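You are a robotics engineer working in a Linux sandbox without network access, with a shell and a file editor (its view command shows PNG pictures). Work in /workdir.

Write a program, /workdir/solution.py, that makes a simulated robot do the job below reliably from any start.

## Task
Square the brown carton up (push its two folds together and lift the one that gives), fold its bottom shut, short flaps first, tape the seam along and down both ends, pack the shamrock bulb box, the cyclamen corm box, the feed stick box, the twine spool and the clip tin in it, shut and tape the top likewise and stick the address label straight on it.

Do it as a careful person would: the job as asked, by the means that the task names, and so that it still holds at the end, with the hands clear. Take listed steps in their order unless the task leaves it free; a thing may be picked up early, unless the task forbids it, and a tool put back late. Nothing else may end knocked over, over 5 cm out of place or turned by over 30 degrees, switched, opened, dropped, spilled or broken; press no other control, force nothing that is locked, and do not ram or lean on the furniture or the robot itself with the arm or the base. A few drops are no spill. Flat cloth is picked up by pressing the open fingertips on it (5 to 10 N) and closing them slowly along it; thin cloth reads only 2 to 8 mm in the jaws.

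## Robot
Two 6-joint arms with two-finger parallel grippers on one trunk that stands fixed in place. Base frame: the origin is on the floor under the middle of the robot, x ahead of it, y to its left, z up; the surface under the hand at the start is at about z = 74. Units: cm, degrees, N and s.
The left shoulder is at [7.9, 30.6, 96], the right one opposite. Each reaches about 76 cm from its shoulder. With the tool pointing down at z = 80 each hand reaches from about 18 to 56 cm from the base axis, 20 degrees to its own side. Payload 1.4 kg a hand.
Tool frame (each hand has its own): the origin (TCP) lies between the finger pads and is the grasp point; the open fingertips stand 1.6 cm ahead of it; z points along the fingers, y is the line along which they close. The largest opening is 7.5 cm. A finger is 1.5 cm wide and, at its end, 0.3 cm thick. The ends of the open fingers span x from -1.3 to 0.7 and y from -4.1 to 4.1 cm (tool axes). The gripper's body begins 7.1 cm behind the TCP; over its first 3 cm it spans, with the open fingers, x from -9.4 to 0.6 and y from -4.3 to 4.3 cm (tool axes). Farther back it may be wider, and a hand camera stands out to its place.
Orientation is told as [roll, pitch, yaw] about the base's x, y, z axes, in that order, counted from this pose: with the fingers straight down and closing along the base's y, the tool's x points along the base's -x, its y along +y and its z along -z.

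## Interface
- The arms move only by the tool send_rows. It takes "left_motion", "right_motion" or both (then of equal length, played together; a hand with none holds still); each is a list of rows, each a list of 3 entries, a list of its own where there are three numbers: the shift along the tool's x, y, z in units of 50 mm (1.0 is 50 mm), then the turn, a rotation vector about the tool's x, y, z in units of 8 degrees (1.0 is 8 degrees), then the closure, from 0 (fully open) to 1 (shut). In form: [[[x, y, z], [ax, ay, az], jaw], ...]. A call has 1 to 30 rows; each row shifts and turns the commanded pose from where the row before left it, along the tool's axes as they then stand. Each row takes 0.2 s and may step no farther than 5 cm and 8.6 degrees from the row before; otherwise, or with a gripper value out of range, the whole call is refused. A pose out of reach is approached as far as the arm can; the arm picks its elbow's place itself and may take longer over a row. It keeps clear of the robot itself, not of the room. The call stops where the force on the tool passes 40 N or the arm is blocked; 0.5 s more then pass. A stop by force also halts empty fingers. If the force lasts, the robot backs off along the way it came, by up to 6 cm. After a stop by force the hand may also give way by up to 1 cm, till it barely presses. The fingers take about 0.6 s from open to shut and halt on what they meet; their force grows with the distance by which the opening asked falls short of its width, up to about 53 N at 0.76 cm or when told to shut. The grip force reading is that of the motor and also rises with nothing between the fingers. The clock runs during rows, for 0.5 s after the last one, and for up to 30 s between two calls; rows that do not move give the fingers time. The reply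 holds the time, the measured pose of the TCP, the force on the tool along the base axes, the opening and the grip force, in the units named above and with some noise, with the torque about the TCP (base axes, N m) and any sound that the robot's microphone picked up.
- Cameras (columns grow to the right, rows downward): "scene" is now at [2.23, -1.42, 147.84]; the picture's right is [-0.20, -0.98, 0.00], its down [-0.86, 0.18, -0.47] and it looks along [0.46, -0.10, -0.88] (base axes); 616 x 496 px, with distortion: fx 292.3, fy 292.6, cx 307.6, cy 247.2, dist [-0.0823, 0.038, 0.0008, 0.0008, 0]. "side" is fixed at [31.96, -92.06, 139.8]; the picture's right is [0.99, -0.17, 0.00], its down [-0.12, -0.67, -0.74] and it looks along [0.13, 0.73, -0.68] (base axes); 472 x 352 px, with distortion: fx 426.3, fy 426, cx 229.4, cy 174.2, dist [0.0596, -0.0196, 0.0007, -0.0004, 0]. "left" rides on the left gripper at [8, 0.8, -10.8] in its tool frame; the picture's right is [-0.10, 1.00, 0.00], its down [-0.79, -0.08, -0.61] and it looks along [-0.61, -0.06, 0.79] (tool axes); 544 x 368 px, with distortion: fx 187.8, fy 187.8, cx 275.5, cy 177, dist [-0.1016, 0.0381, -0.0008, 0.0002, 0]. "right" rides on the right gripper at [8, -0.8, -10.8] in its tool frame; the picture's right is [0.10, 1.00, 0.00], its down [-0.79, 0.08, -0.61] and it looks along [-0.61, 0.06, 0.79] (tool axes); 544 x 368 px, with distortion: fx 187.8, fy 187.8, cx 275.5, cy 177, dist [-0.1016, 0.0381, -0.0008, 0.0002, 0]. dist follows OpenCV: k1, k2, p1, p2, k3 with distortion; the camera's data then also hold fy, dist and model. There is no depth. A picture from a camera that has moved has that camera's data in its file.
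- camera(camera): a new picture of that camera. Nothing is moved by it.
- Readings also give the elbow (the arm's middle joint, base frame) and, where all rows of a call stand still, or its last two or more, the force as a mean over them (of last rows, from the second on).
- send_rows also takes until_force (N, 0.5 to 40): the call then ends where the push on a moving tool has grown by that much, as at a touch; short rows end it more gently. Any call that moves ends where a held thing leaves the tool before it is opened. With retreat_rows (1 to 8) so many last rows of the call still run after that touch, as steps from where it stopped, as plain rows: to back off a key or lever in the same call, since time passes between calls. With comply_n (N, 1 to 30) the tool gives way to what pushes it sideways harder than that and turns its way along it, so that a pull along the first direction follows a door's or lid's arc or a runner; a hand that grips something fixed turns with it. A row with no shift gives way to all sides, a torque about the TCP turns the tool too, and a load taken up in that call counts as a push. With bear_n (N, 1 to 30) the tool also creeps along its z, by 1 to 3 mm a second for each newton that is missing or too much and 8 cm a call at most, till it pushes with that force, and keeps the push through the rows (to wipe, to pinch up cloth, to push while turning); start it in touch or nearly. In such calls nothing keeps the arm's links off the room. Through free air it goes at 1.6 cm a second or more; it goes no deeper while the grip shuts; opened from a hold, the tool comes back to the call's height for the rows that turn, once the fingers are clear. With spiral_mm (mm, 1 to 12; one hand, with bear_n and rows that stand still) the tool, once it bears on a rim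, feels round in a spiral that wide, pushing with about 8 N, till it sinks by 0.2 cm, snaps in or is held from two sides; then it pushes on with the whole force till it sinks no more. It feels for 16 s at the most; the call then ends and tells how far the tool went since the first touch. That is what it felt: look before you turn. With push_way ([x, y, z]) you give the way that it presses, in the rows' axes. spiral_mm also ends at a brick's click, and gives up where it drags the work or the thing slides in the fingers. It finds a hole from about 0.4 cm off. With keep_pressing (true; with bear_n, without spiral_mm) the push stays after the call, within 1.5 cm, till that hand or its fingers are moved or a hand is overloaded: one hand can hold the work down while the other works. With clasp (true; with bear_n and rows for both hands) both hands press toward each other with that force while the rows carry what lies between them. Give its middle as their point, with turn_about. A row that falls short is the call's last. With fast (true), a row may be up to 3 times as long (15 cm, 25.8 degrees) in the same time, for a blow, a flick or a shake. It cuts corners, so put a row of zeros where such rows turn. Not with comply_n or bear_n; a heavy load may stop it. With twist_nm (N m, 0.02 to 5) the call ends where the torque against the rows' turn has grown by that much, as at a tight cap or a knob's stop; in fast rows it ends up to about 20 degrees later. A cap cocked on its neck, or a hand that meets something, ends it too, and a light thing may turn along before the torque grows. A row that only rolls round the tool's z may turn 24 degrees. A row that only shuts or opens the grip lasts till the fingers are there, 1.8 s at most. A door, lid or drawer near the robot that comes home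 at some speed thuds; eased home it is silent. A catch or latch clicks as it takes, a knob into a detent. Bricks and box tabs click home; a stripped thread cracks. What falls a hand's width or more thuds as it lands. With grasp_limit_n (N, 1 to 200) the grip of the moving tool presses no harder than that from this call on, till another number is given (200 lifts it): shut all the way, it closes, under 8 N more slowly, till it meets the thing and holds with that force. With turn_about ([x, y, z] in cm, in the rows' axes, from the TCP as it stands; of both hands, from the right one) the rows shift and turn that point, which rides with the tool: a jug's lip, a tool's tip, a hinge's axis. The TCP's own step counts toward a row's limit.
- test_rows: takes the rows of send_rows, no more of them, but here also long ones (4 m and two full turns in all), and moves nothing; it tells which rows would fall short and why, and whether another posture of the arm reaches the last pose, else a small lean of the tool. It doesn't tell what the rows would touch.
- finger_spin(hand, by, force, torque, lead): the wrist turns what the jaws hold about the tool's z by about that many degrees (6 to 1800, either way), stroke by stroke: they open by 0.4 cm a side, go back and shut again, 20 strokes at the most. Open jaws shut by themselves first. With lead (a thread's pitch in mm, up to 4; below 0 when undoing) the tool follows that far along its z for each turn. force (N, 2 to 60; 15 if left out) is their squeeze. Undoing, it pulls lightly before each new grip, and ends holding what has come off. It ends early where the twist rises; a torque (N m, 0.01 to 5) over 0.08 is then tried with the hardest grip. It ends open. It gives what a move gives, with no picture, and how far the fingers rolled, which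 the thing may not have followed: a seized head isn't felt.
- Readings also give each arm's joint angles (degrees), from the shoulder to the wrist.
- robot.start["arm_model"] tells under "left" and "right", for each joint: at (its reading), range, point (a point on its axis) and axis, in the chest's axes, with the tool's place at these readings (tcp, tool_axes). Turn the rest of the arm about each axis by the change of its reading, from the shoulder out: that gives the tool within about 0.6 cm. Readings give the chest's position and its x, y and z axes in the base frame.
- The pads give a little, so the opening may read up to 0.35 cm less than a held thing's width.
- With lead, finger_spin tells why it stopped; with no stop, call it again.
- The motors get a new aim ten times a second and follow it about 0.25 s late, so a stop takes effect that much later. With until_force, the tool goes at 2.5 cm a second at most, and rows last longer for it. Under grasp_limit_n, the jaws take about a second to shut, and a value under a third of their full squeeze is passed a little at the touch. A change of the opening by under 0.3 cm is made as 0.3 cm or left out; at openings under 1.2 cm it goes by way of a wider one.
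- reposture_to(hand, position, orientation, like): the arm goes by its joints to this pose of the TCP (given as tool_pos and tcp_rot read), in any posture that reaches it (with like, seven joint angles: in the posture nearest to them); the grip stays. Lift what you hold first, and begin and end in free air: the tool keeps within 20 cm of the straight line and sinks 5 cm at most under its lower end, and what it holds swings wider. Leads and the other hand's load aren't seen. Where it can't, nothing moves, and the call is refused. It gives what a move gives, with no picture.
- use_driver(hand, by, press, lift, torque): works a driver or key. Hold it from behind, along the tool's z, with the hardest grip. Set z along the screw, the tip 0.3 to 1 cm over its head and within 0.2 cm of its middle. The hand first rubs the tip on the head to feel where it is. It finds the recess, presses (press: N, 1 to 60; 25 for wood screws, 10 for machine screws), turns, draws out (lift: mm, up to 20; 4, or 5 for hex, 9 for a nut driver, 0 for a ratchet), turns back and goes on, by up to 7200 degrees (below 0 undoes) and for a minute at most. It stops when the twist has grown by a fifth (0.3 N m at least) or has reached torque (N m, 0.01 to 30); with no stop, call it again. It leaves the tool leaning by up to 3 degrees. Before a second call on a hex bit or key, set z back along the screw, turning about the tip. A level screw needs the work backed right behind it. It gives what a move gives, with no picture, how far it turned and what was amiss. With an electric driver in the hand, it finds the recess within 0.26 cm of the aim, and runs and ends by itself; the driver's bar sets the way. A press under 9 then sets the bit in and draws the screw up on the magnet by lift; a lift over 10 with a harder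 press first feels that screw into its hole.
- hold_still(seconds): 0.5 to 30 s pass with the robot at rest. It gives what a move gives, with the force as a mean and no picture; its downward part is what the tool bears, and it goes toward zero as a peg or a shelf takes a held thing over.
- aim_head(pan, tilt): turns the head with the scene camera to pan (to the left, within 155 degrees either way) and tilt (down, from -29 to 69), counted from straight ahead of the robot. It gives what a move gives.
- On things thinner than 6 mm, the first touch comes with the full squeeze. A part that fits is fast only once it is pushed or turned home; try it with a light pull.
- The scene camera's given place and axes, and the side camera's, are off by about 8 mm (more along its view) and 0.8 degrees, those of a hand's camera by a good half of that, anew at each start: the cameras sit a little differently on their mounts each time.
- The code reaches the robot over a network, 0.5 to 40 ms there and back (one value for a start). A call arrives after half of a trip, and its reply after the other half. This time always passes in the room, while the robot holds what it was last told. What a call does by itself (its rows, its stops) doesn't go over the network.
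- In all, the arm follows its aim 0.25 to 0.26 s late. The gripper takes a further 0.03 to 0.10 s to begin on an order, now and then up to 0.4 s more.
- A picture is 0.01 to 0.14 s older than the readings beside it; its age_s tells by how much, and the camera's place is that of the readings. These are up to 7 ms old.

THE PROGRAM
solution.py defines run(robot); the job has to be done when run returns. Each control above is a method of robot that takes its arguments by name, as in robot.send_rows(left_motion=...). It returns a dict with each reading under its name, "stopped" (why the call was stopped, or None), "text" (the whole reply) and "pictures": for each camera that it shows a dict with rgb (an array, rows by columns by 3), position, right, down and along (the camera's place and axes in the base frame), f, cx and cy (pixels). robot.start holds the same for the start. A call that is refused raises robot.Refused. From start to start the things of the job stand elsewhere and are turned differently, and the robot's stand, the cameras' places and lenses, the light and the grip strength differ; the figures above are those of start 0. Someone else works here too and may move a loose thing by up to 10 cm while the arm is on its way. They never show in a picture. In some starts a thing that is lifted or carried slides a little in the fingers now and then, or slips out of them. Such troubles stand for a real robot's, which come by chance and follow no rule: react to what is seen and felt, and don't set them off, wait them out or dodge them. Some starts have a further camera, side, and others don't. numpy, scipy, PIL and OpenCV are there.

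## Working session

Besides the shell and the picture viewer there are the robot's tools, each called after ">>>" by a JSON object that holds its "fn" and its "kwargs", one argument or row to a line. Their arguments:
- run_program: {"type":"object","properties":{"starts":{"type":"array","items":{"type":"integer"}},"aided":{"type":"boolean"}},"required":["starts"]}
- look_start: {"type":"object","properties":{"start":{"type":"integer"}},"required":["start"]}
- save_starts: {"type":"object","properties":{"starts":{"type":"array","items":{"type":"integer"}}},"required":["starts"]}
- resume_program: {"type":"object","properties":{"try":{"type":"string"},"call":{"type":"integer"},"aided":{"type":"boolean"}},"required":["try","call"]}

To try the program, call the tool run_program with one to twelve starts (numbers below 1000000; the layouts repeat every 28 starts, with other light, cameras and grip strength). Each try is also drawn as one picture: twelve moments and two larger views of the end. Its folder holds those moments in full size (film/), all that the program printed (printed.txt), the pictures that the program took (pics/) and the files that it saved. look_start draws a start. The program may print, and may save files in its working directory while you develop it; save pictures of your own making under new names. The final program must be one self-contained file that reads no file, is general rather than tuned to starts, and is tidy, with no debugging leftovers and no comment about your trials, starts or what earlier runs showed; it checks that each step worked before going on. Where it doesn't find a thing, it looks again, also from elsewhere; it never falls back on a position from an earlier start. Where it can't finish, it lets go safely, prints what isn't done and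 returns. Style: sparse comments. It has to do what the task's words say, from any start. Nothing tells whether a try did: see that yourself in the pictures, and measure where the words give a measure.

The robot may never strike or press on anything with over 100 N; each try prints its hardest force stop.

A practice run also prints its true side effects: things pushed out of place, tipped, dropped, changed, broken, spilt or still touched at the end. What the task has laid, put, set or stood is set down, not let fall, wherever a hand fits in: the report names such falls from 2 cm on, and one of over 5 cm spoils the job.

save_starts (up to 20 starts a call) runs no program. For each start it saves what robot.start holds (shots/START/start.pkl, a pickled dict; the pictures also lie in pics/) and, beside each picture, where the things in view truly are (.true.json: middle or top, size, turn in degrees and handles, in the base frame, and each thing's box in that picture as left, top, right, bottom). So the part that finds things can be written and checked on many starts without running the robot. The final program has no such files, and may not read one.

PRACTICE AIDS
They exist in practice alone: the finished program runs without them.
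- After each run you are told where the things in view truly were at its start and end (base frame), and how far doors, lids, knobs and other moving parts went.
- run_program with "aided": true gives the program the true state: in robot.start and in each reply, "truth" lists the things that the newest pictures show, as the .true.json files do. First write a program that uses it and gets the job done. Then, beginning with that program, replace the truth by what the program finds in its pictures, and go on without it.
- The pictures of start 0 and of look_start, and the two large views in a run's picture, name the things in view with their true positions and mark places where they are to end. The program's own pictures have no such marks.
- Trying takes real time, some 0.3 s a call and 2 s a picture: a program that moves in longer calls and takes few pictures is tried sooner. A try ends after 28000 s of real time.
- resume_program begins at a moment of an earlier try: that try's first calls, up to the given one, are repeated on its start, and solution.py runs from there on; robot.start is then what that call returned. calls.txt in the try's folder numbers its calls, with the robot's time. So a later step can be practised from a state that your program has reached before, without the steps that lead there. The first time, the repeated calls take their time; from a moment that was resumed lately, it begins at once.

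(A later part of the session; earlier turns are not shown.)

View /workdir/v/a.png

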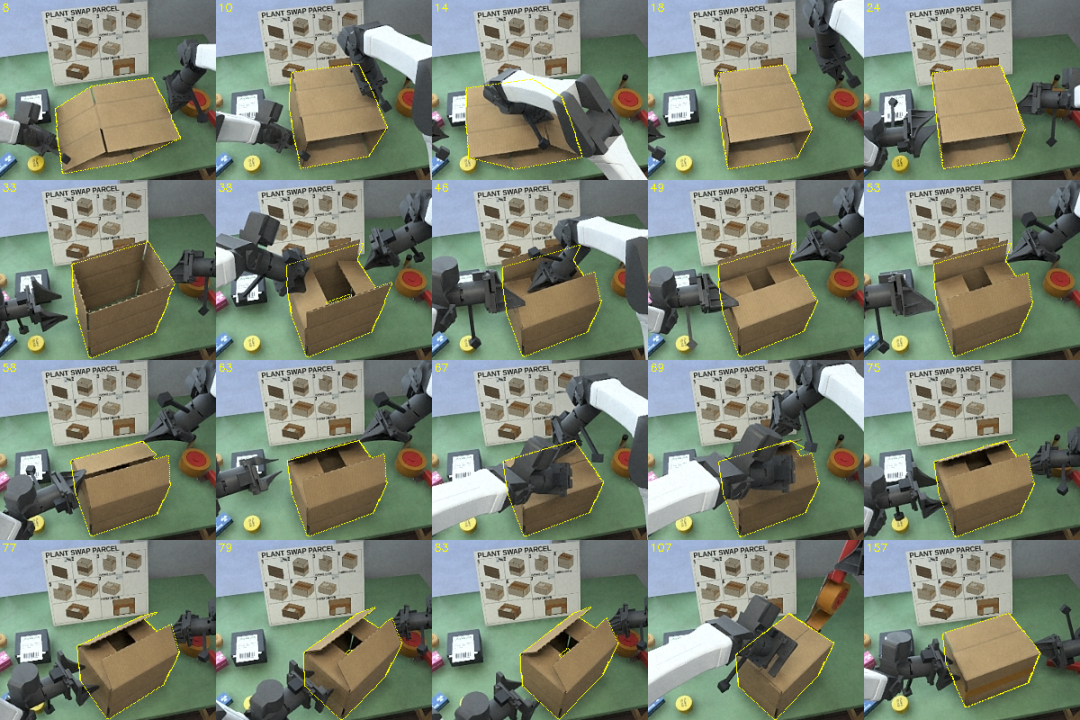

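```bash
cd /workdir && wc -l src/*.py && cat src/a_kin.py src/b_rig.py
```

```text
  141 src/a_kin.py
  211 src/b_rig.py
   44 src/c_shape.py
  140 src/d_plan.py
   93 src/e_things.py
  290 src/f_see.py
  114 src/g_square.py
  104 src/h_fold.py
   98 src/i_tape.py
  123 src/j_pack.py
 1358 total
from functools import lru_cache

import numpy as np
import cv2
from scipy.optimize import least_squares
from scipy.spatial.distance import cdist
from scipy.spatial.transform import Rotation

HANDS = ("left", "right")
X, Y, Z = np.eye(3)
DOWN = np.diag([-1.0, 1.0, -1.0])


def vec(*a):
    return np.array(a, float)


def unit(v):
    v = np.asarray(v, float)
    return v / np.linalg.norm(v)


def turn(axis, degrees):
    return Rotation.from_rotvec(unit(axis) * np.radians(degrees)).as_matrix()


def rpy(roll, pitch, yaw):
    return Rotation.from_euler("xyz", [roll, pitch, yaw], degrees=True).as_matrix() @ DOWN


def to_rpy(R):
    return Rotation.from_matrix(R @ DOWN).as_euler("xyz", degrees=True)


def rotvec(R):
    return np.degrees(Rotation.from_matrix(R).as_rotvec())


def from_rotvec(v):
    return Rotation.from_rotvec(np.radians(v)).as_matrix()


def aim(z, x):
    """Tool axes with the fingers along z and the camera's side toward x."""
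    z = unit(z)
    x = unit(np.asarray(x, float) - z * np.dot(x, z))
    return np.column_stack([x, cross(z, x), z])


def cross(a, b):
    return np.array([a[1] * b[2] - a[2] * b[1], a[2] * b[0] - a[0] * b[2], a[0] * b[1] - a[1] * b[0]])


def sin(degrees):
    return np.sin(np.radians(degrees))


def cos(degrees):
    return np.cos(np.radians(degrees))


def heading(degrees):
    return vec(cos(degrees), sin(degrees), 0)


def bearing(v):
    return np.degrees(np.arctan2(v[1], v[0]))


def wrap(a, period=360.0):
    return (a + period / 2) % period - period / 2


# Arm: base yaw, three parallel pitch joints, a side bend and a roll.
UPPER, FORE, FORE_BEND, WRIST, HAND, HAND_SIDE = 26.4, 25.22, 13.76, 7.4, 16.65, 4.42
LIMITS = np.array([[-148, 173], [-88, 118], [2, 175], [-88, 88], [-88, 88], [-118, 118]], float)


def shoulder(hand):
    return vec(6, 30 if hand == "left" else -30, 96)


def solve_arm(hand, p, R):
    """Joint angles, their least margin to a limit (degrees) and the elbow and wrist places."""
    w = p - R @ vec(HAND_SIDE, 0, HAND) - shoulder(hand)
    q1 = np.arctan2(w[1], w[0])
    u, n = vec(np.cos(q1), np.sin(q1), 0), vec(-np.sin(q1), np.cos(q1), 0)
    z = R[:, 2]
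    pitch = np.arctan2(z @ u, z[2]) % (2 * np.pi)
    q5 = np.arcsin(np.clip(z @ n, -1, 1))
    x0 = u * np.cos(pitch) - Z * np.sin(pitch)
    q6 = np.arctan2(R[:, 0] @ cross(z, x0), R[:, 0] @ x0)
    r, h = w @ u - WRIST * np.sin(pitch) - 2.0, w[2] - WRIST * np.cos(pitch)
    d = np.hypot(r, h)
    c = (d * d - UPPER**2 - FORE**2) / (2 * UPPER * FORE)
    bend = np.arccos(np.clip(c, -1, 1))
    q2 = np.arctan2(r, h) - np.arctan2(FORE * np.sin(bend), UPPER + FORE * np.cos(bend))
    q = np.degrees([q1, q2, bend, 0, q5, q6])
    q[2] += FORE_BEND
    q[3] = wrap(np.degrees(pitch) - q[1] - q[2])
    low, high = q - LIMITS[:, 0], LIMITS[:, 1] - q
    low[0] = high[0] = 140 - abs(q[0])
    low[2] = np.degrees(bend) - 10 if c < 1 else -10 - 100 * (c - 1)
    elbow = shoulder(hand) + u * (2 + UPPER * np.sin(q2)) + Z * UPPER * np.cos(q2)
    return q, min(low.min(), high.min()), elbow, shoulder(hand) + u * (r + 2) + Z * h


def margin(hand, p, R):
    return solve_arm(hand, np.asarray(p, float), R)[1]


def chain(hand, q):
    """Points on the joint axes, the axes, and the tool's pose."""
    q = np.radians(q)
    u, n = vec(np.cos(q[0]), np.sin(q[0]), 0), vec(-np.sin(q[0]), np.cos(q[0]), 0)
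    pitch = q[1] + q[2] + q[3]
    upper, fore, wrist = (u * np.sin(a) + Z * np.cos(a) for a in (q[1], q[1] + q[2] - np.radians(FORE_BEND), pitch))
    points = shoulder(hand) + np.cumsum([0 * u, 2 * u, UPPER * upper, FORE * fore, WRIST * wrist, 0 * u], 0)
    x0 = u * np.cos(pitch) - Z * np.sin(pitch)
    z = wrist * np.cos(q[4]) + n * np.sin(q[4])
    y0 = n * np.cos(q[4]) - wrist * np.sin(q[4])
    x, y = x0 * np.cos(q[5]) + y0 * np.sin(q[5]), y0 * np.cos(q[5]) - x0 * np.sin(q[5])
    return points, np.array([Z, n, n, n, -x0, z]), points[4] + HAND_SIDE * x + HAND * z, np.column_stack([x, y, z])


def joint_torques(hand, q, point, force):
    points, axes, _, _ = chain(hand, q)
    return (np.cross(point - points, force) * axes).sum(1) / 100


def reachable(hand, p, R, point=np.zeros(3)):
    """The pose itself or, beyond the joints' range, the nearest one that keeps the tool's point in place."""
    q, spare = solve_arm(hand, p, R)[:2]
    if spare >= 5:
        return p, R
    low, high = LIMITS[:, 0] + vec(15, 5.5, 27.5, 5.5, 5.5, 5.5), LIMITS[:, 1] - 5.5

    def miss(q):
        at, axes = chain(hand, q)[2:]
        return np.r_[8 * (at + axes @ point - p - R @ point), rotvec(R.T @ axes)]
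    return chain(hand, least_squares(miss, np.clip(q, low + 0.1, high - 0.1), bounds=(low, high), xtol=1e-4).x)[2:]


class Failed(Exception):
    pass


# Ranges of log(green / red), log(green / blue) and log brightness, counted from the table's colour.
COLOURS = {
    "table": ((-0.12, 0.11), (-0.15, 0.15), (-1.6, 0.45)),
    "green": ((0.12, 1.0), (-0.08, 0.7), (-2.0, 0.6)),
    "pink": ((-1.5, -0.38), (-1.2, -0.27), (-1.5, 1.0)),
    "blue": ((-0.14, 0.8), (-1.3, -0.32), (-2.0, 0.8)),
    "yellow": ((-0.4, -0.1), (0.25, 2.0), (-1.2, 0.9)),
    "tan": ((-0.58, -0.3), (0.0, 0.36), (-1.0, 0.7)),
    "white": ((-0.36, -0.12), (-0.34, -0.03), (0.15, 1.2)),
    "grey": ((-0.36, -0.05), (-0.5, -0.14), (-3.0, 1.2)),
    "card": ((-0.62, -0.24), (-0.08, 0.42), (-1.3, 0.6)),
    "tape": ((-1.2, -0.45), (0.42, 2.0), (-1.6, 0.5)),
    "red": ((-3.0, -0.85), (-0.6, 0.3), (-2.0, 0.5)),
}


class Camera:
    def __init__(self, data):
        self.rgb = np.ascontiguousarray(data["rgb"])
        self.pos = np.array(data["position"], float)
        axes = np.column_stack([data["right"], data["down"], data["along"]])
        self.R = Rotation.from_matrix(axes).as_matrix()
        self.K = np.array([[data["f"], 0, data["cx"]], [0, data.get("fy", data["f"]), data["cy"]], [0, 0, 1]])
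        self.dist = np.array(data.get("dist", np.zeros(5)), float)
        self.smooth = cv2.GaussianBlur(self.rgb.astype(np.float32), (0, 0), 0.7) + 4
        red, green, blue = cv2.split(np.log(self.smooth))
        tone = np.dstack([green - red, green - blue, (red + green + blue) / 3])
        table = tone[(np.abs(tone[..., 0] - 0.23) < 0.13) & (np.abs(tone[..., 1] - 0.22) < 0.12) & (tone[..., 2] > 4)]
        self.tone = tone - (np.median(table, 0) if len(table) > 3000 else (0.23, 0.21, 4.9))

    def mask(self, *colours):
        return np.any([self.printed() if name == "print" else cv2.inRange(self.tone, *zip(*COLOURS[name])) for name in colours], 0)

    def printed(self):
        """Fine white print on green, which blurs to the table's colour."""
        light, table = self.tone[..., 2], self.mask("table")
        grain = cv2.GaussianBlur(np.abs(light - cv2.medianBlur(light, 5)), (0, 0), 1.5)
        return table & (light > -0.25) & (grain > 0.012 + 1.5 * np.median(grain[table]))

    def project(self, points):
        c = (np.asarray(points, float) - self.pos) @ self.R
        depth = np.maximum(c[..., 2], 1e-3)
        x, y = np.clip(c[..., 0] / depth, -4, 4), np.clip(c[..., 1] / depth, -4, 4)
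        k1, k2, p1, p2, k3 = self.dist
        r2 = x * x + y * y
        k = np.polyval([k3, k2, k1, 1], np.minimum(r2, 4))
        u = x * k + 2 * p1 * x * y + p2 * (r2 + 2 * x * x)
        v = y * k + p1 * (r2 + 2 * y * y) + 2 * p2 * x * y
        return np.stack([u * self.K[0, 0] + self.K[0, 2], v * self.K[1, 1] + self.K[1, 2]], -1)

    def rays(self, pixels):
        px = np.asarray(pixels, float)
        stop = (cv2.TERM_CRITERIA_COUNT, 20, 0)
        xy = cv2.undistortPointsIter(px.reshape(-1, 1, 2), self.K, self.dist, None, None, stop).reshape(px.shape)
        return np.concatenate([xy, np.ones(px.shape[:-1] + (1,))], -1) @ self.R.T

    def on_plane(self, pixels, point, normal=Z):
        if np.ndim(point) == 0:
            point = Z * point
        d = self.rays(pixels)
        return self.pos + d * (((point - self.pos) @ normal) / (d @ normal))[..., None]

    def cast(self, points, z):
        """Where the points appear on a level plane."""
        d = points - self.pos
        return self.pos + d * ((z - self.pos[2]) / np.minimum(d[..., 2:], -0.5))


GIVE = np.degrees(1 / vec(80, 80, 80, 10, 10, 10))
NO_PUSH = (np.zeros(3), np.zeros(3))


class Arm:
    """One arm's errors (joint zeros, base shift, camera mount) and the load that bends it."""

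    def __init__(self, hand):
        self.hand = hand
        self.errors = np.zeros(15)
        self.loads = {}

    def true_pose(self, p, R, errors=None):
        errors = self.errors if errors is None else errors
        _, _, p, R = chain(self.hand, solve_arm(self.hand, p, R)[0] + errors[:6])
        return p + errors[6:9], R

    def joints(self, p, R):
        return solve_arm(self.hand, p - self.errors[6:9], R)[0]

    def command(self, p, R, push):
        """The pose to ask for so that the tool comes to p, R, pushing with (force, point in the tool)."""
        q = self.joints(p, R)
        torque = np.zeros(6)
        for force, point in list(self.loads.values()) + [(-push[0], push[1])]:
            torque += joint_torques(self.hand, q, p - self.errors[6:9] + R @ point, force)
        return chain(self.hand, q - self.errors[:6] - GIVE * torque)[2:]

    def reach(self, p, R, push=NO_PUSH):
        """How many degrees the nearest joint stays from its limit."""
        plain = margin(self.hand, p - self.errors[6:9], R)
        return plain if plain < -5 else min(plain + 6, margin(self.hand, *self.command(p, R, push)))


class Rig:
    """Turns way points in true coordinates into rows."""

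    def __init__(self, robot):
        self.robot = robot
        self.last = robot.start
        self.arms = {h: Arm(h) for h in HANDS}
        self.head_error = np.zeros(6)
        self.cmd = {h: self.reading(h) for h in HANDS}
        self.goal = {}
        for h in HANDS:
            self.sync(h, 0.0)

    def sync(self, hand, jaw=None):
        self.goal[hand] = [*self.pose(hand), self.goal[hand][2] if jaw is None else jaw, NO_PUSH]

    def reading(self, hand):
        return np.array(self.last[hand + "_tool_pos"], float), rpy(*self.last[hand + "_tcp_rot"])

    def pose(self, hand):
        return self.arms[hand].true_pose(*self.reading(hand))

    def opening(self, hand):
        return self.last[hand + "_opening"]

    def force(self, hand):
        return np.array(self.last.get(hand + "_mean force", self.last[hand + "_ft_force"]), float)

    def look(self, name):
        cam = Camera(self.robot.camera(camera=name)["pictures"][name])
        cam.name, cam.given = name, (cam.pos, cam.R)
        if name in HANDS:
            cam.reading, cam.opening = self.reading(name), self.opening(name)
        return self.place(cam)

    def place(self, cam, errors=None):
        pos, R = cam.given
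        if cam.name in HANDS:
            errors = self.arms[cam.name].errors if errors is None else errors
            p0, R0 = cam.reading
            p1, R1 = self.arms[cam.name].true_pose(p0, R0, errors)
            cam.pos = p1 + R1 @ (R0.T @ (pos - p0) + errors[12:])
            cam.R = R1 @ from_rotvec(errors[9:12]) @ R0.T @ R
        elif cam.name == "scene":
            errors = self.head_error if errors is None else errors
            cam.pos, cam.R = pos + R @ errors[3:], R @ from_rotvec(errors[:3])
        return cam

    def wait(self, seconds):
        self.last = self.robot.hold_still(seconds=seconds)

    def head(self, pan, tilt):
        self.last = self.robot.aim_head(pan=float(pan), tilt=float(tilt))

    def follow(self, paths, step=3.0, spin=7.0, **options):
        """paths: for each hand a list of (position, axes, jaw, push); None keeps the value before."""
        now = {h: self.goal[h] for h in paths}
        tracks = {h: [] for h in paths}
        for i in range(max(map(len, paths.values()))):
            goal, count = {}, 1
            for h, path in paths.items():
                given = (tuple(path[i]) if i < len(path) else ()) + (None,) * 4
                goal[h] = [now[h][k] if given[k] is None else given[k] for k in range(4)]
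                far = np.linalg.norm(goal[h][0] - now[h][0]) / step
                round_ = np.linalg.norm(rotvec(now[h][1].T @ goal[h][1])) / spin
                count = max(count, int(np.ceil(max(far, round_) - 1e-6)))
            for h in paths:
                (p0, R0, _, f0), (p1, R1, jaw, f1) = now[h], goal[h]
                twist = rotvec(R0.T @ R1)
                for s in np.arange(1, count + 1) / count:
                    push = (f0[0] + (f1[0] - f0[0]) * s, f1[1] if f1[0].any() else f0[1])
                    tracks[h].append([p0 + (p1 - p0) * s, R0 @ from_rotvec(twist * s), jaw, push])
                now[h] = goal[h]
        return self.play(tracks, options)

    def play(self, tracks, options):
        rows = {h: [] for h in tracks}
        at = {h: self.cmd[h] for h in tracks}
        for i in range(len(next(iter(tracks.values())))):
            to = {h: reachable(h, *self.arms[h].command(t[i][0], t[i][1], t[i][3]), t[i][3][1]) for h, t in tracks.items()}
            twist = {h: rotvec(at[h][1].T @ to[h][1]) for h in tracks}
            count = int(max(max(np.linalg.norm(to[h][0] - at[h][0]) / 4.9, np.linalg.norm(twist[h]) / 8.4) for h in tracks)) + 1
            for h in tracks:
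                shift = (to[h][0] - at[h][0]) / count
                for k in range(count):
                    R = at[h][1] @ from_rotvec(twist[h] * k / count)
                    rows[h].append([(R.T @ shift / 5).tolist(), (twist[h] / count / 8).tolist(), float(tracks[h][i][2])])
            at = to
        total = len(next(iter(rows.values())))
        chunk = int(np.ceil(total / np.ceil(total / 30)))
        for i in range(0, total, chunk):
            self.last = self.robot.send_rows(**{h + "_motion": r[i:i + chunk] for h, r in rows.items()}, **options)
            if self.last["stopped"] or "out of reach" in self.last["text"]:
                for h in tracks:
                    self.cmd[h] = self.reading(h)
                    self.sync(h, rows[h][i:i + chunk][-1][2])
                return False
        for h in tracks:
            self.cmd[h], self.goal[h] = at[h], tracks[h][-1]
        return True

    def move(self, hand, p=None, R=None, jaw=None, push=None, **options):
        return self.follow({hand: [(p, R, jaw, push)]}, **options)
```

```bash
cd /workdir && cat src/c_shape.py src/d_plan.py src/e_things.py
```

```text
def edge_points(corners, closed=False, step=1.0):
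    corners = np.array(list(corners) + [corners[0]] * closed, float)
    return np.vstack([np.linspace(a, b, int(np.linalg.norm(b - a) / step) + 2) for a, b in zip(corners, corners[1:])])


@lru_cache(64)
def hand_points(opening):
    """Points on the fingers, and on the rest of the hand, in the tool's frame."""
    fingers, body = [], []
    for side in (-1, 1):
        for inner in (0, 1):
            outline = [(0.7, 2.8, -6), (0.7, 2.8, -4.7), (0.7, 0.3, 1.6), (-0.6, 0.3, 1.6), (-3, 1.2, -1.2), (-6.5, 2.4, -4), (-9.4, 2.8, -5.3)]
            fingers.append(edge_points([(x, side * (opening / 2 + y * (1 - inner)), z) for x, y, z in outline], True))
    for z in (-6, -8.4):
        body.append(edge_points([(0.6, 4.5, z), (-9.4, 4.5, z), (-9.4, -4.5, z), (0.6, -4.5, z)], True, 1.5))
    ring = np.radians(np.arange(0, 360, 45))
    for z in (-10.5, -13, -16, -19):
        body.append(np.column_stack([2.9 * np.cos(ring) - HAND_SIDE, 2.9 * np.sin(ring), z + 0 * ring]))
    body.append(edge_points([(-1.5, 0, -12.2), (8, 0, -12.2)]))
    for y in (-1.9, 1.9):
        body.append([(7.3, y, -12), (8.9, y, -10.4), (10.5, y, -12), (8.9, y, -13.6)])
    return np.vstack(fingers), np.vstack(body)


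def arm_balls(hand, q):
    """Middles and radii of balls that cover the arm from the elbow to the wrist."""
    points, axes = chain(hand, q)[:2]
    middles = np.vstack([np.linspace(points[1], points[2], 5), np.linspace(points[2], points[3], 7)[1:], points[4], points[4] + axes[4] * 4.5])
    return middles, vec(4.5, 4.5, 4.5, 4.5, 5, 4, 3.5, 3.5, 3.5, 3.5, 4, 3.3, 3.3)


class Box:
    def __init__(self, middle, axes, size, name=""):
        self.middle, self.axes, self.half, self.name = np.array(middle, float), axes, np.array(size, float) / 2, name

    def distance(self, points):
        d = np.abs((points - self.middle) @ self.axes) - self.half
        return np.linalg.norm(np.maximum(d, 0), axis=-1) + np.minimum(d.max(-1), 0)

    def corners(self):
        signs = np.array([(i, j, k) for i in (-1, 1) for j in (-1, 1) for k in (-1, 1)])
        return self.middle + (signs * self.half) @ self.axes.T


TIP = vec(0, 0, 1.6)
PLATFORM = Box((0, 0, 76), np.eye(3), (32, 100, 20))
MAST = Box((0, 0, 115), np.eye(3), (8, 8, 70))
LOWEST = vec(-115, -80, 27, -80, -79, -109)
HIGHEST = vec(115, 108, 166, 80, 79, 109)


class Room:
    """What the arms have to keep clear of, and free paths among it."""

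    def __init__(self, rig):
        self.rig = rig
        self.boxes = {}
        self.held = {h: np.zeros((0, 3)) for h in HANDS}
        self.rng = np.random.default_rng(0)

    def checker(self, hand, opening, skip=(), extra=(), other=None):
        """A function that gives, for true joint angles, the arm's points and their gaps."""
        name = HANDS[hand == "left"]
        own = np.vstack([*hand_points(opening), self.held[hand]])
        boxes = [b for key, b in self.boxes.items() if not key.startswith(tuple(skip))] + [PLATFORM, MAST, *extra]
        axes = np.hstack([b.axes for b in boxes])
        middles = np.hstack([b.middle @ b.axes for b in boxes])
        halves = np.hstack([b.half for b in boxes])
        balls, radii = shoulder(hand) - np.outer([2, 8], Z), vec(5, 5)
        for p, R, jaw, *_ in [self.rig.goal[name]] if other is None else other:
            arm, thick = arm_balls(name, self.rig.arms[name].joints(p, R))
            rest = np.vstack([*hand_points(7.5 * (1 - jaw)), self.held[name]])[::3] @ R.T + p
            balls, radii = np.vstack([balls, arm, rest]), np.r_[radii, thick + 1.5, np.full(len(rest), 1.5)]
        shift = self.rig.arms[hand].errors[6:9]

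        def gaps(q):
            p, R = chain(hand, q)[2:]
            arm, thick = arm_balls(hand, q)
            points = np.vstack([arm[5:], own @ R.T + p]) + shift
            thick = np.r_[thick[5:], np.zeros(len(own))]
            d = (np.abs(points @ axes - middles) - halves).reshape(len(points), -1, 3)
            d = np.sqrt((np.maximum(d, 0) ** 2).sum(-1)) + np.minimum(d.max(-1), 0)
            return points, np.minimum(d.min(1), (cdist(points, balls) - radii).min(1)) - thick
        return gaps

    def gap(self, hand, p, R, opening=7.5, **more):
        return self.checker(hand, opening, **more)(self.rig.arms[hand].joints(p, R))[1].min()

    def ease(self, hand, tip, R, point=TIP, opening=0.0, stiff=(1, 1, 1), near=None, wanted=2.0, slope=0.3, play=90, **more):
        """Turns the hand about its working point, as little as reach and clearance ask. Gives p, R and a cost."""
        gaps, arm = self.checker(hand, opening, **more), self.rig.arms[hand]
        ends = point + np.outer([-0.5, 0.5], Y) * opening

        def faults(v):
            axes = R @ from_rotvec(v)
            p = tip - axes @ point
            q, spare = solve_arm(hand, p - arm.errors[6:9], axes)[:2]
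            points, d = gaps(q)
            away = cdist(points, ends @ axes.T + p).min(1)
            short = np.maximum(np.minimum(wanted, slope * (away - 2.5)) - d, 0) * (away > 1.5)
            asked = q - arm.errors[:6]
            limits = np.maximum(np.r_[LOWEST + 7 - asked, asked - HIGHEST + 7, 8 - spare], 0)
            smooth = 0 * v if near is None else rotvec(near.T @ axes) * 0.06
            return np.r_[v * stiff * 0.05, np.maximum(np.abs(v) - play, 0) * 0.4, smooth, limits * 0.5, 2.5 * short.max(), 0.5 * np.linalg.norm(short)]

        first = np.zeros(3) if near is None else rotvec(R.T @ near) * (np.array(stiff) < 5)
        fit = least_squares(lambda u: faults(u - 1000), first + 1000, diff_step=3e-4, x_scale=10, max_nfev=15, ftol=3e-3)
        R = R @ from_rotvec(fit.x - 1000)
        return tip - R @ point, R, fit.cost

    def stroke(self, hand, tips, choices, scenes=None, others=None, after=None, **more):
        """Poses along a working point's path, from the best of several nominal orientations (one, or one a step)."""
        best = (np.inf, None)
        for choice in choices:
            poses, cost, near = [], 0, after
            for i, tip in enumerate(tips):
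                here = dict(more, **({"extra": scenes[i]} if scenes else {}), **({"other": [others[i]]} if others else {}))
                p, near, part = self.ease(hand, tip, choice if np.ndim(choice) == 2 else choice[i], near=near, **here)
                poses.append((p, near))
                cost += part / len(tips)
                if cost > best[0]:
                    break
            else:
                best = (cost, poses)
        self.cost = best[0]
        return best[1]

    def path(self, hand, q0, q1, gap, wanted):
        zero = self.rig.arms[hand].errors[:6]
        low, high = np.minimum(LOWEST + zero, np.minimum(q0, q1)), np.maximum(HIGHEST + zero, np.maximum(q0, q1))
        weight = vec(1, 1, 0.8, 0.45, 0.35, 0.3)
        ends = [(q, min(wanted, gap(q)) - 0.25) for q in (q0, q1)]

        def length(a, b):
            return np.linalg.norm((a - b) * weight, axis=-1)

        def free(a, b):
            count = int(length(a, b) / 1.5) + 2
            for i in self.rng.permutation(count):
                q = a + (b - a) * i / (count - 1)
                if gap(q) < min([wanted] + [g + 0.15 * length(q, e) for e, g in ends]):
                    return False
            return True

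        route = [q0, q1] if free(q0, q1) else None
        trees = [[[q0]], [[q1]]]
        for attempt in range(3000):
            if route:
                break
            tree, other = trees[attempt % 2], trees[1 - attempt % 2]
            target = np.clip(q0 + (q1 - q0) * self.rng.random(6) + self.rng.normal(size=6) * (8 + attempt / 25) / weight, low, high)
            near = min(tree, key=lambda branch: length(branch[-1], target))
            target = near[-1] + (target - near[-1]) * min(1, self.rng.uniform(4, 30) / length(near[-1], target))
            if free(near[-1], target):
                tree.append(near + [target])
                near = min(other, key=lambda branch: length(branch[-1], target))
                if free(target, near[-1]):
                    route = (tree[-1] + near[::-1])[::1 - 2 * (attempt % 2)]
        if not route:
            raise Failed(f"no free way for the {hand} arm")
        for _ in range(40 if len(route) > 2 else 0):
            if len(route) > 2:
                i, j = np.sort(self.rng.choice(len(route) - 1, 2, replace=False))
                a, b = (route[k] + (route[k + 1] - route[k]) * self.rng.random() for k in (i, j))
                if free(a, b):
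                    route = route[:i + 1] + [a, b] + route[j + 1:]
        along = np.r_[0, np.cumsum([max(length(a, b), np.abs(a - b).max() * 0.5) + 1e-9 for a, b in zip(route, route[1:])])]
        stations = np.linspace(0, along[-1], int(along[-1] / 3) + 2)[1:]
        return np.column_stack([np.interp(stations, along, column) for column in np.array(route).T])

    def travel(self, hand, p, R, jaw=None, wanted=3.0, **more):
        rig, arm = self.rig, self.rig.arms[hand]
        jaw = rig.goal[hand][2] if jaw is None else jaw
        near, R = reachable(hand, p - arm.errors[6:9], R)
        if np.linalg.norm(near + arm.errors[6:9] - p) > 2:
            raise Failed(f"the {hand} arm does not reach {np.round(p)}")
        p = near + arm.errors[6:9]
        gaps = self.checker(hand, max(rig.opening(hand), 7.5 * (1 - jaw)), **more)
        route = self.path(hand, arm.joints(*rig.goal[hand][:2]), arm.joints(p, R), lambda q: gaps(q)[1].min(), wanted)
        poses = [chain(hand, q)[2:] for q in route]
        if not rig.follow({hand: [(at + arm.errors[6:9], axes, jaw, NO_PUSH) for at, axes in poses]}, step=4.8, spin=8.3):
            raise Failed(f"the {hand} arm was stopped on its way: {rig.last['stopped']}")


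TABLE = 74.0
LONG, WIDE, CARD, FLAP = 24.35, 17.35, 0.35, 8.6
RIM = (5.1, 4.7)


class Carton:
    """Axes: along the seam, across it, and from bottom to top. Walls 0 and 2 are the long ones; end 0 is the bottom."""

    def __init__(self, middle, axes, shear=90.0, flaps=None):
        self.middle, self.axes, self.shear = np.array(middle, float), axes, shear
        self.flaps = np.zeros((2, 4)) if flaps is None else np.array(flaps, float)

    def but(self, **changes):
        return Carton(**dict(vars(self), **changes))

    def wall(self, i):
        """Middle, direction, outward normal and length."""
        a, b, h = self.axes.T
        side, sign = a * cos(self.shear) - b * sin(self.shear), 1 if i < 2 else -1
        if i % 2:
            return self.middle + sign * a * LONG / 2, side, sign * cross(h, side), WIDE
        return self.middle - sign * side * WIDE / 2, a, sign * b, LONG

    def flap(self, end, i, angle=None):
        """Hinge middle, hinge direction, direction toward the free edge and outward normal."""
        middle, along, out, _ = self.wall(i)
        up, angle = self.axes[:, 2] * (2 * end - 1), self.flaps[end, i] if angle is None else angle
        return middle + up * RIM[i % 2], along, up * cos(angle) - out * sin(angle), out * cos(angle) + up * sin(angle)

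    def panels(self, without=()):
        boxes = []
        for i in range(4):
            middle, along, out, length = self.wall(i)
            boxes.append(Box(middle, np.column_stack([along, self.axes[:, 2], out]), (length + CARD, 2 * RIM[i % 2], CARD)))
            for end in (0, 1):
                if (end, i) not in without:
                    hinge, along, way, out = self.flap(end, i)
                    boxes.append(Box(hinge + way * FLAP / 2, np.column_stack([along, way, out]), (length - CARD, FLAP, CARD)))
        return boxes

    def corners(self):
        return np.vstack([b.corners() for b in self.panels()])

    def on_table(self, lift=0.0):
        return self.but(middle=self.middle + Z * (TABLE + lift - self.corners()[:, 2].min()))

    def folded(self, angles):
        flaps = self.flaps.copy()
        flaps[self.upper, list(angles)] = list(angles.values())
        return self.but(flaps=flaps)

    def frame(self):
        """Level directions to the right along the seam and away from the robot, and the middle of the shut upper face."""
        ex = unit(self.axes[:, 0] * vec(1, 1, 0))
        return ex, cross(Z, ex), self.middle + Z * (RIM[0] + CARD / 2)

    def sides(self):
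        """The near and the far long wall."""
        return (0, 2) if self.axes[:, 1] @ self.frame()[1] < 0 else (2, 0)

    @property
    def upper(self):
        return int(self.axes[2, 2] > 0)


def lying_carton(foot, ex, shear):
    """foot: the middle of the wall that lies on the table."""
    middle = vec(*foot[:2], TABLE + CARD / 2) + (ex * cos(shear) + Z * sin(shear)) * WIDE / 2
    return Carton(middle, np.column_stack([ex, -Z, cross(Z, ex)]), shear)


class Item:
    def __init__(self, name, middle, yaw, size):
        self.name, self.middle, self.yaw, self.size = name, np.array(middle, float), yaw, np.array(size, float)
        self.round = size[0] == size[1]

    def at(self, place, yaw, floor=TABLE):
        return Item(self.name, vec(*place[:2], floor + self.size[2] / 2), yaw, self.size)

    def box(self):
        return Box(self.middle, turn(Z, self.yaw), self.size)

    def yaws(self):
        return self.yaw + np.arange(0, 360, 20 if self.round else 180)

    def grip(self, yaw, lean, bank=0.0):
        """The fingers lean toward the yaw, and bank sideways."""
        way = heading(yaw)
        R = turn(way, bank) @ aim(way * sin(lean) - Z * cos(lean), -way)
        height = max(self.size[2] / 2 - 0.9, 2.1 - self.size[2] / 2)
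        return self.middle + Z * height - way * (0.4 if self.round else 1.1) * sin(lean) / sin(33), R
```

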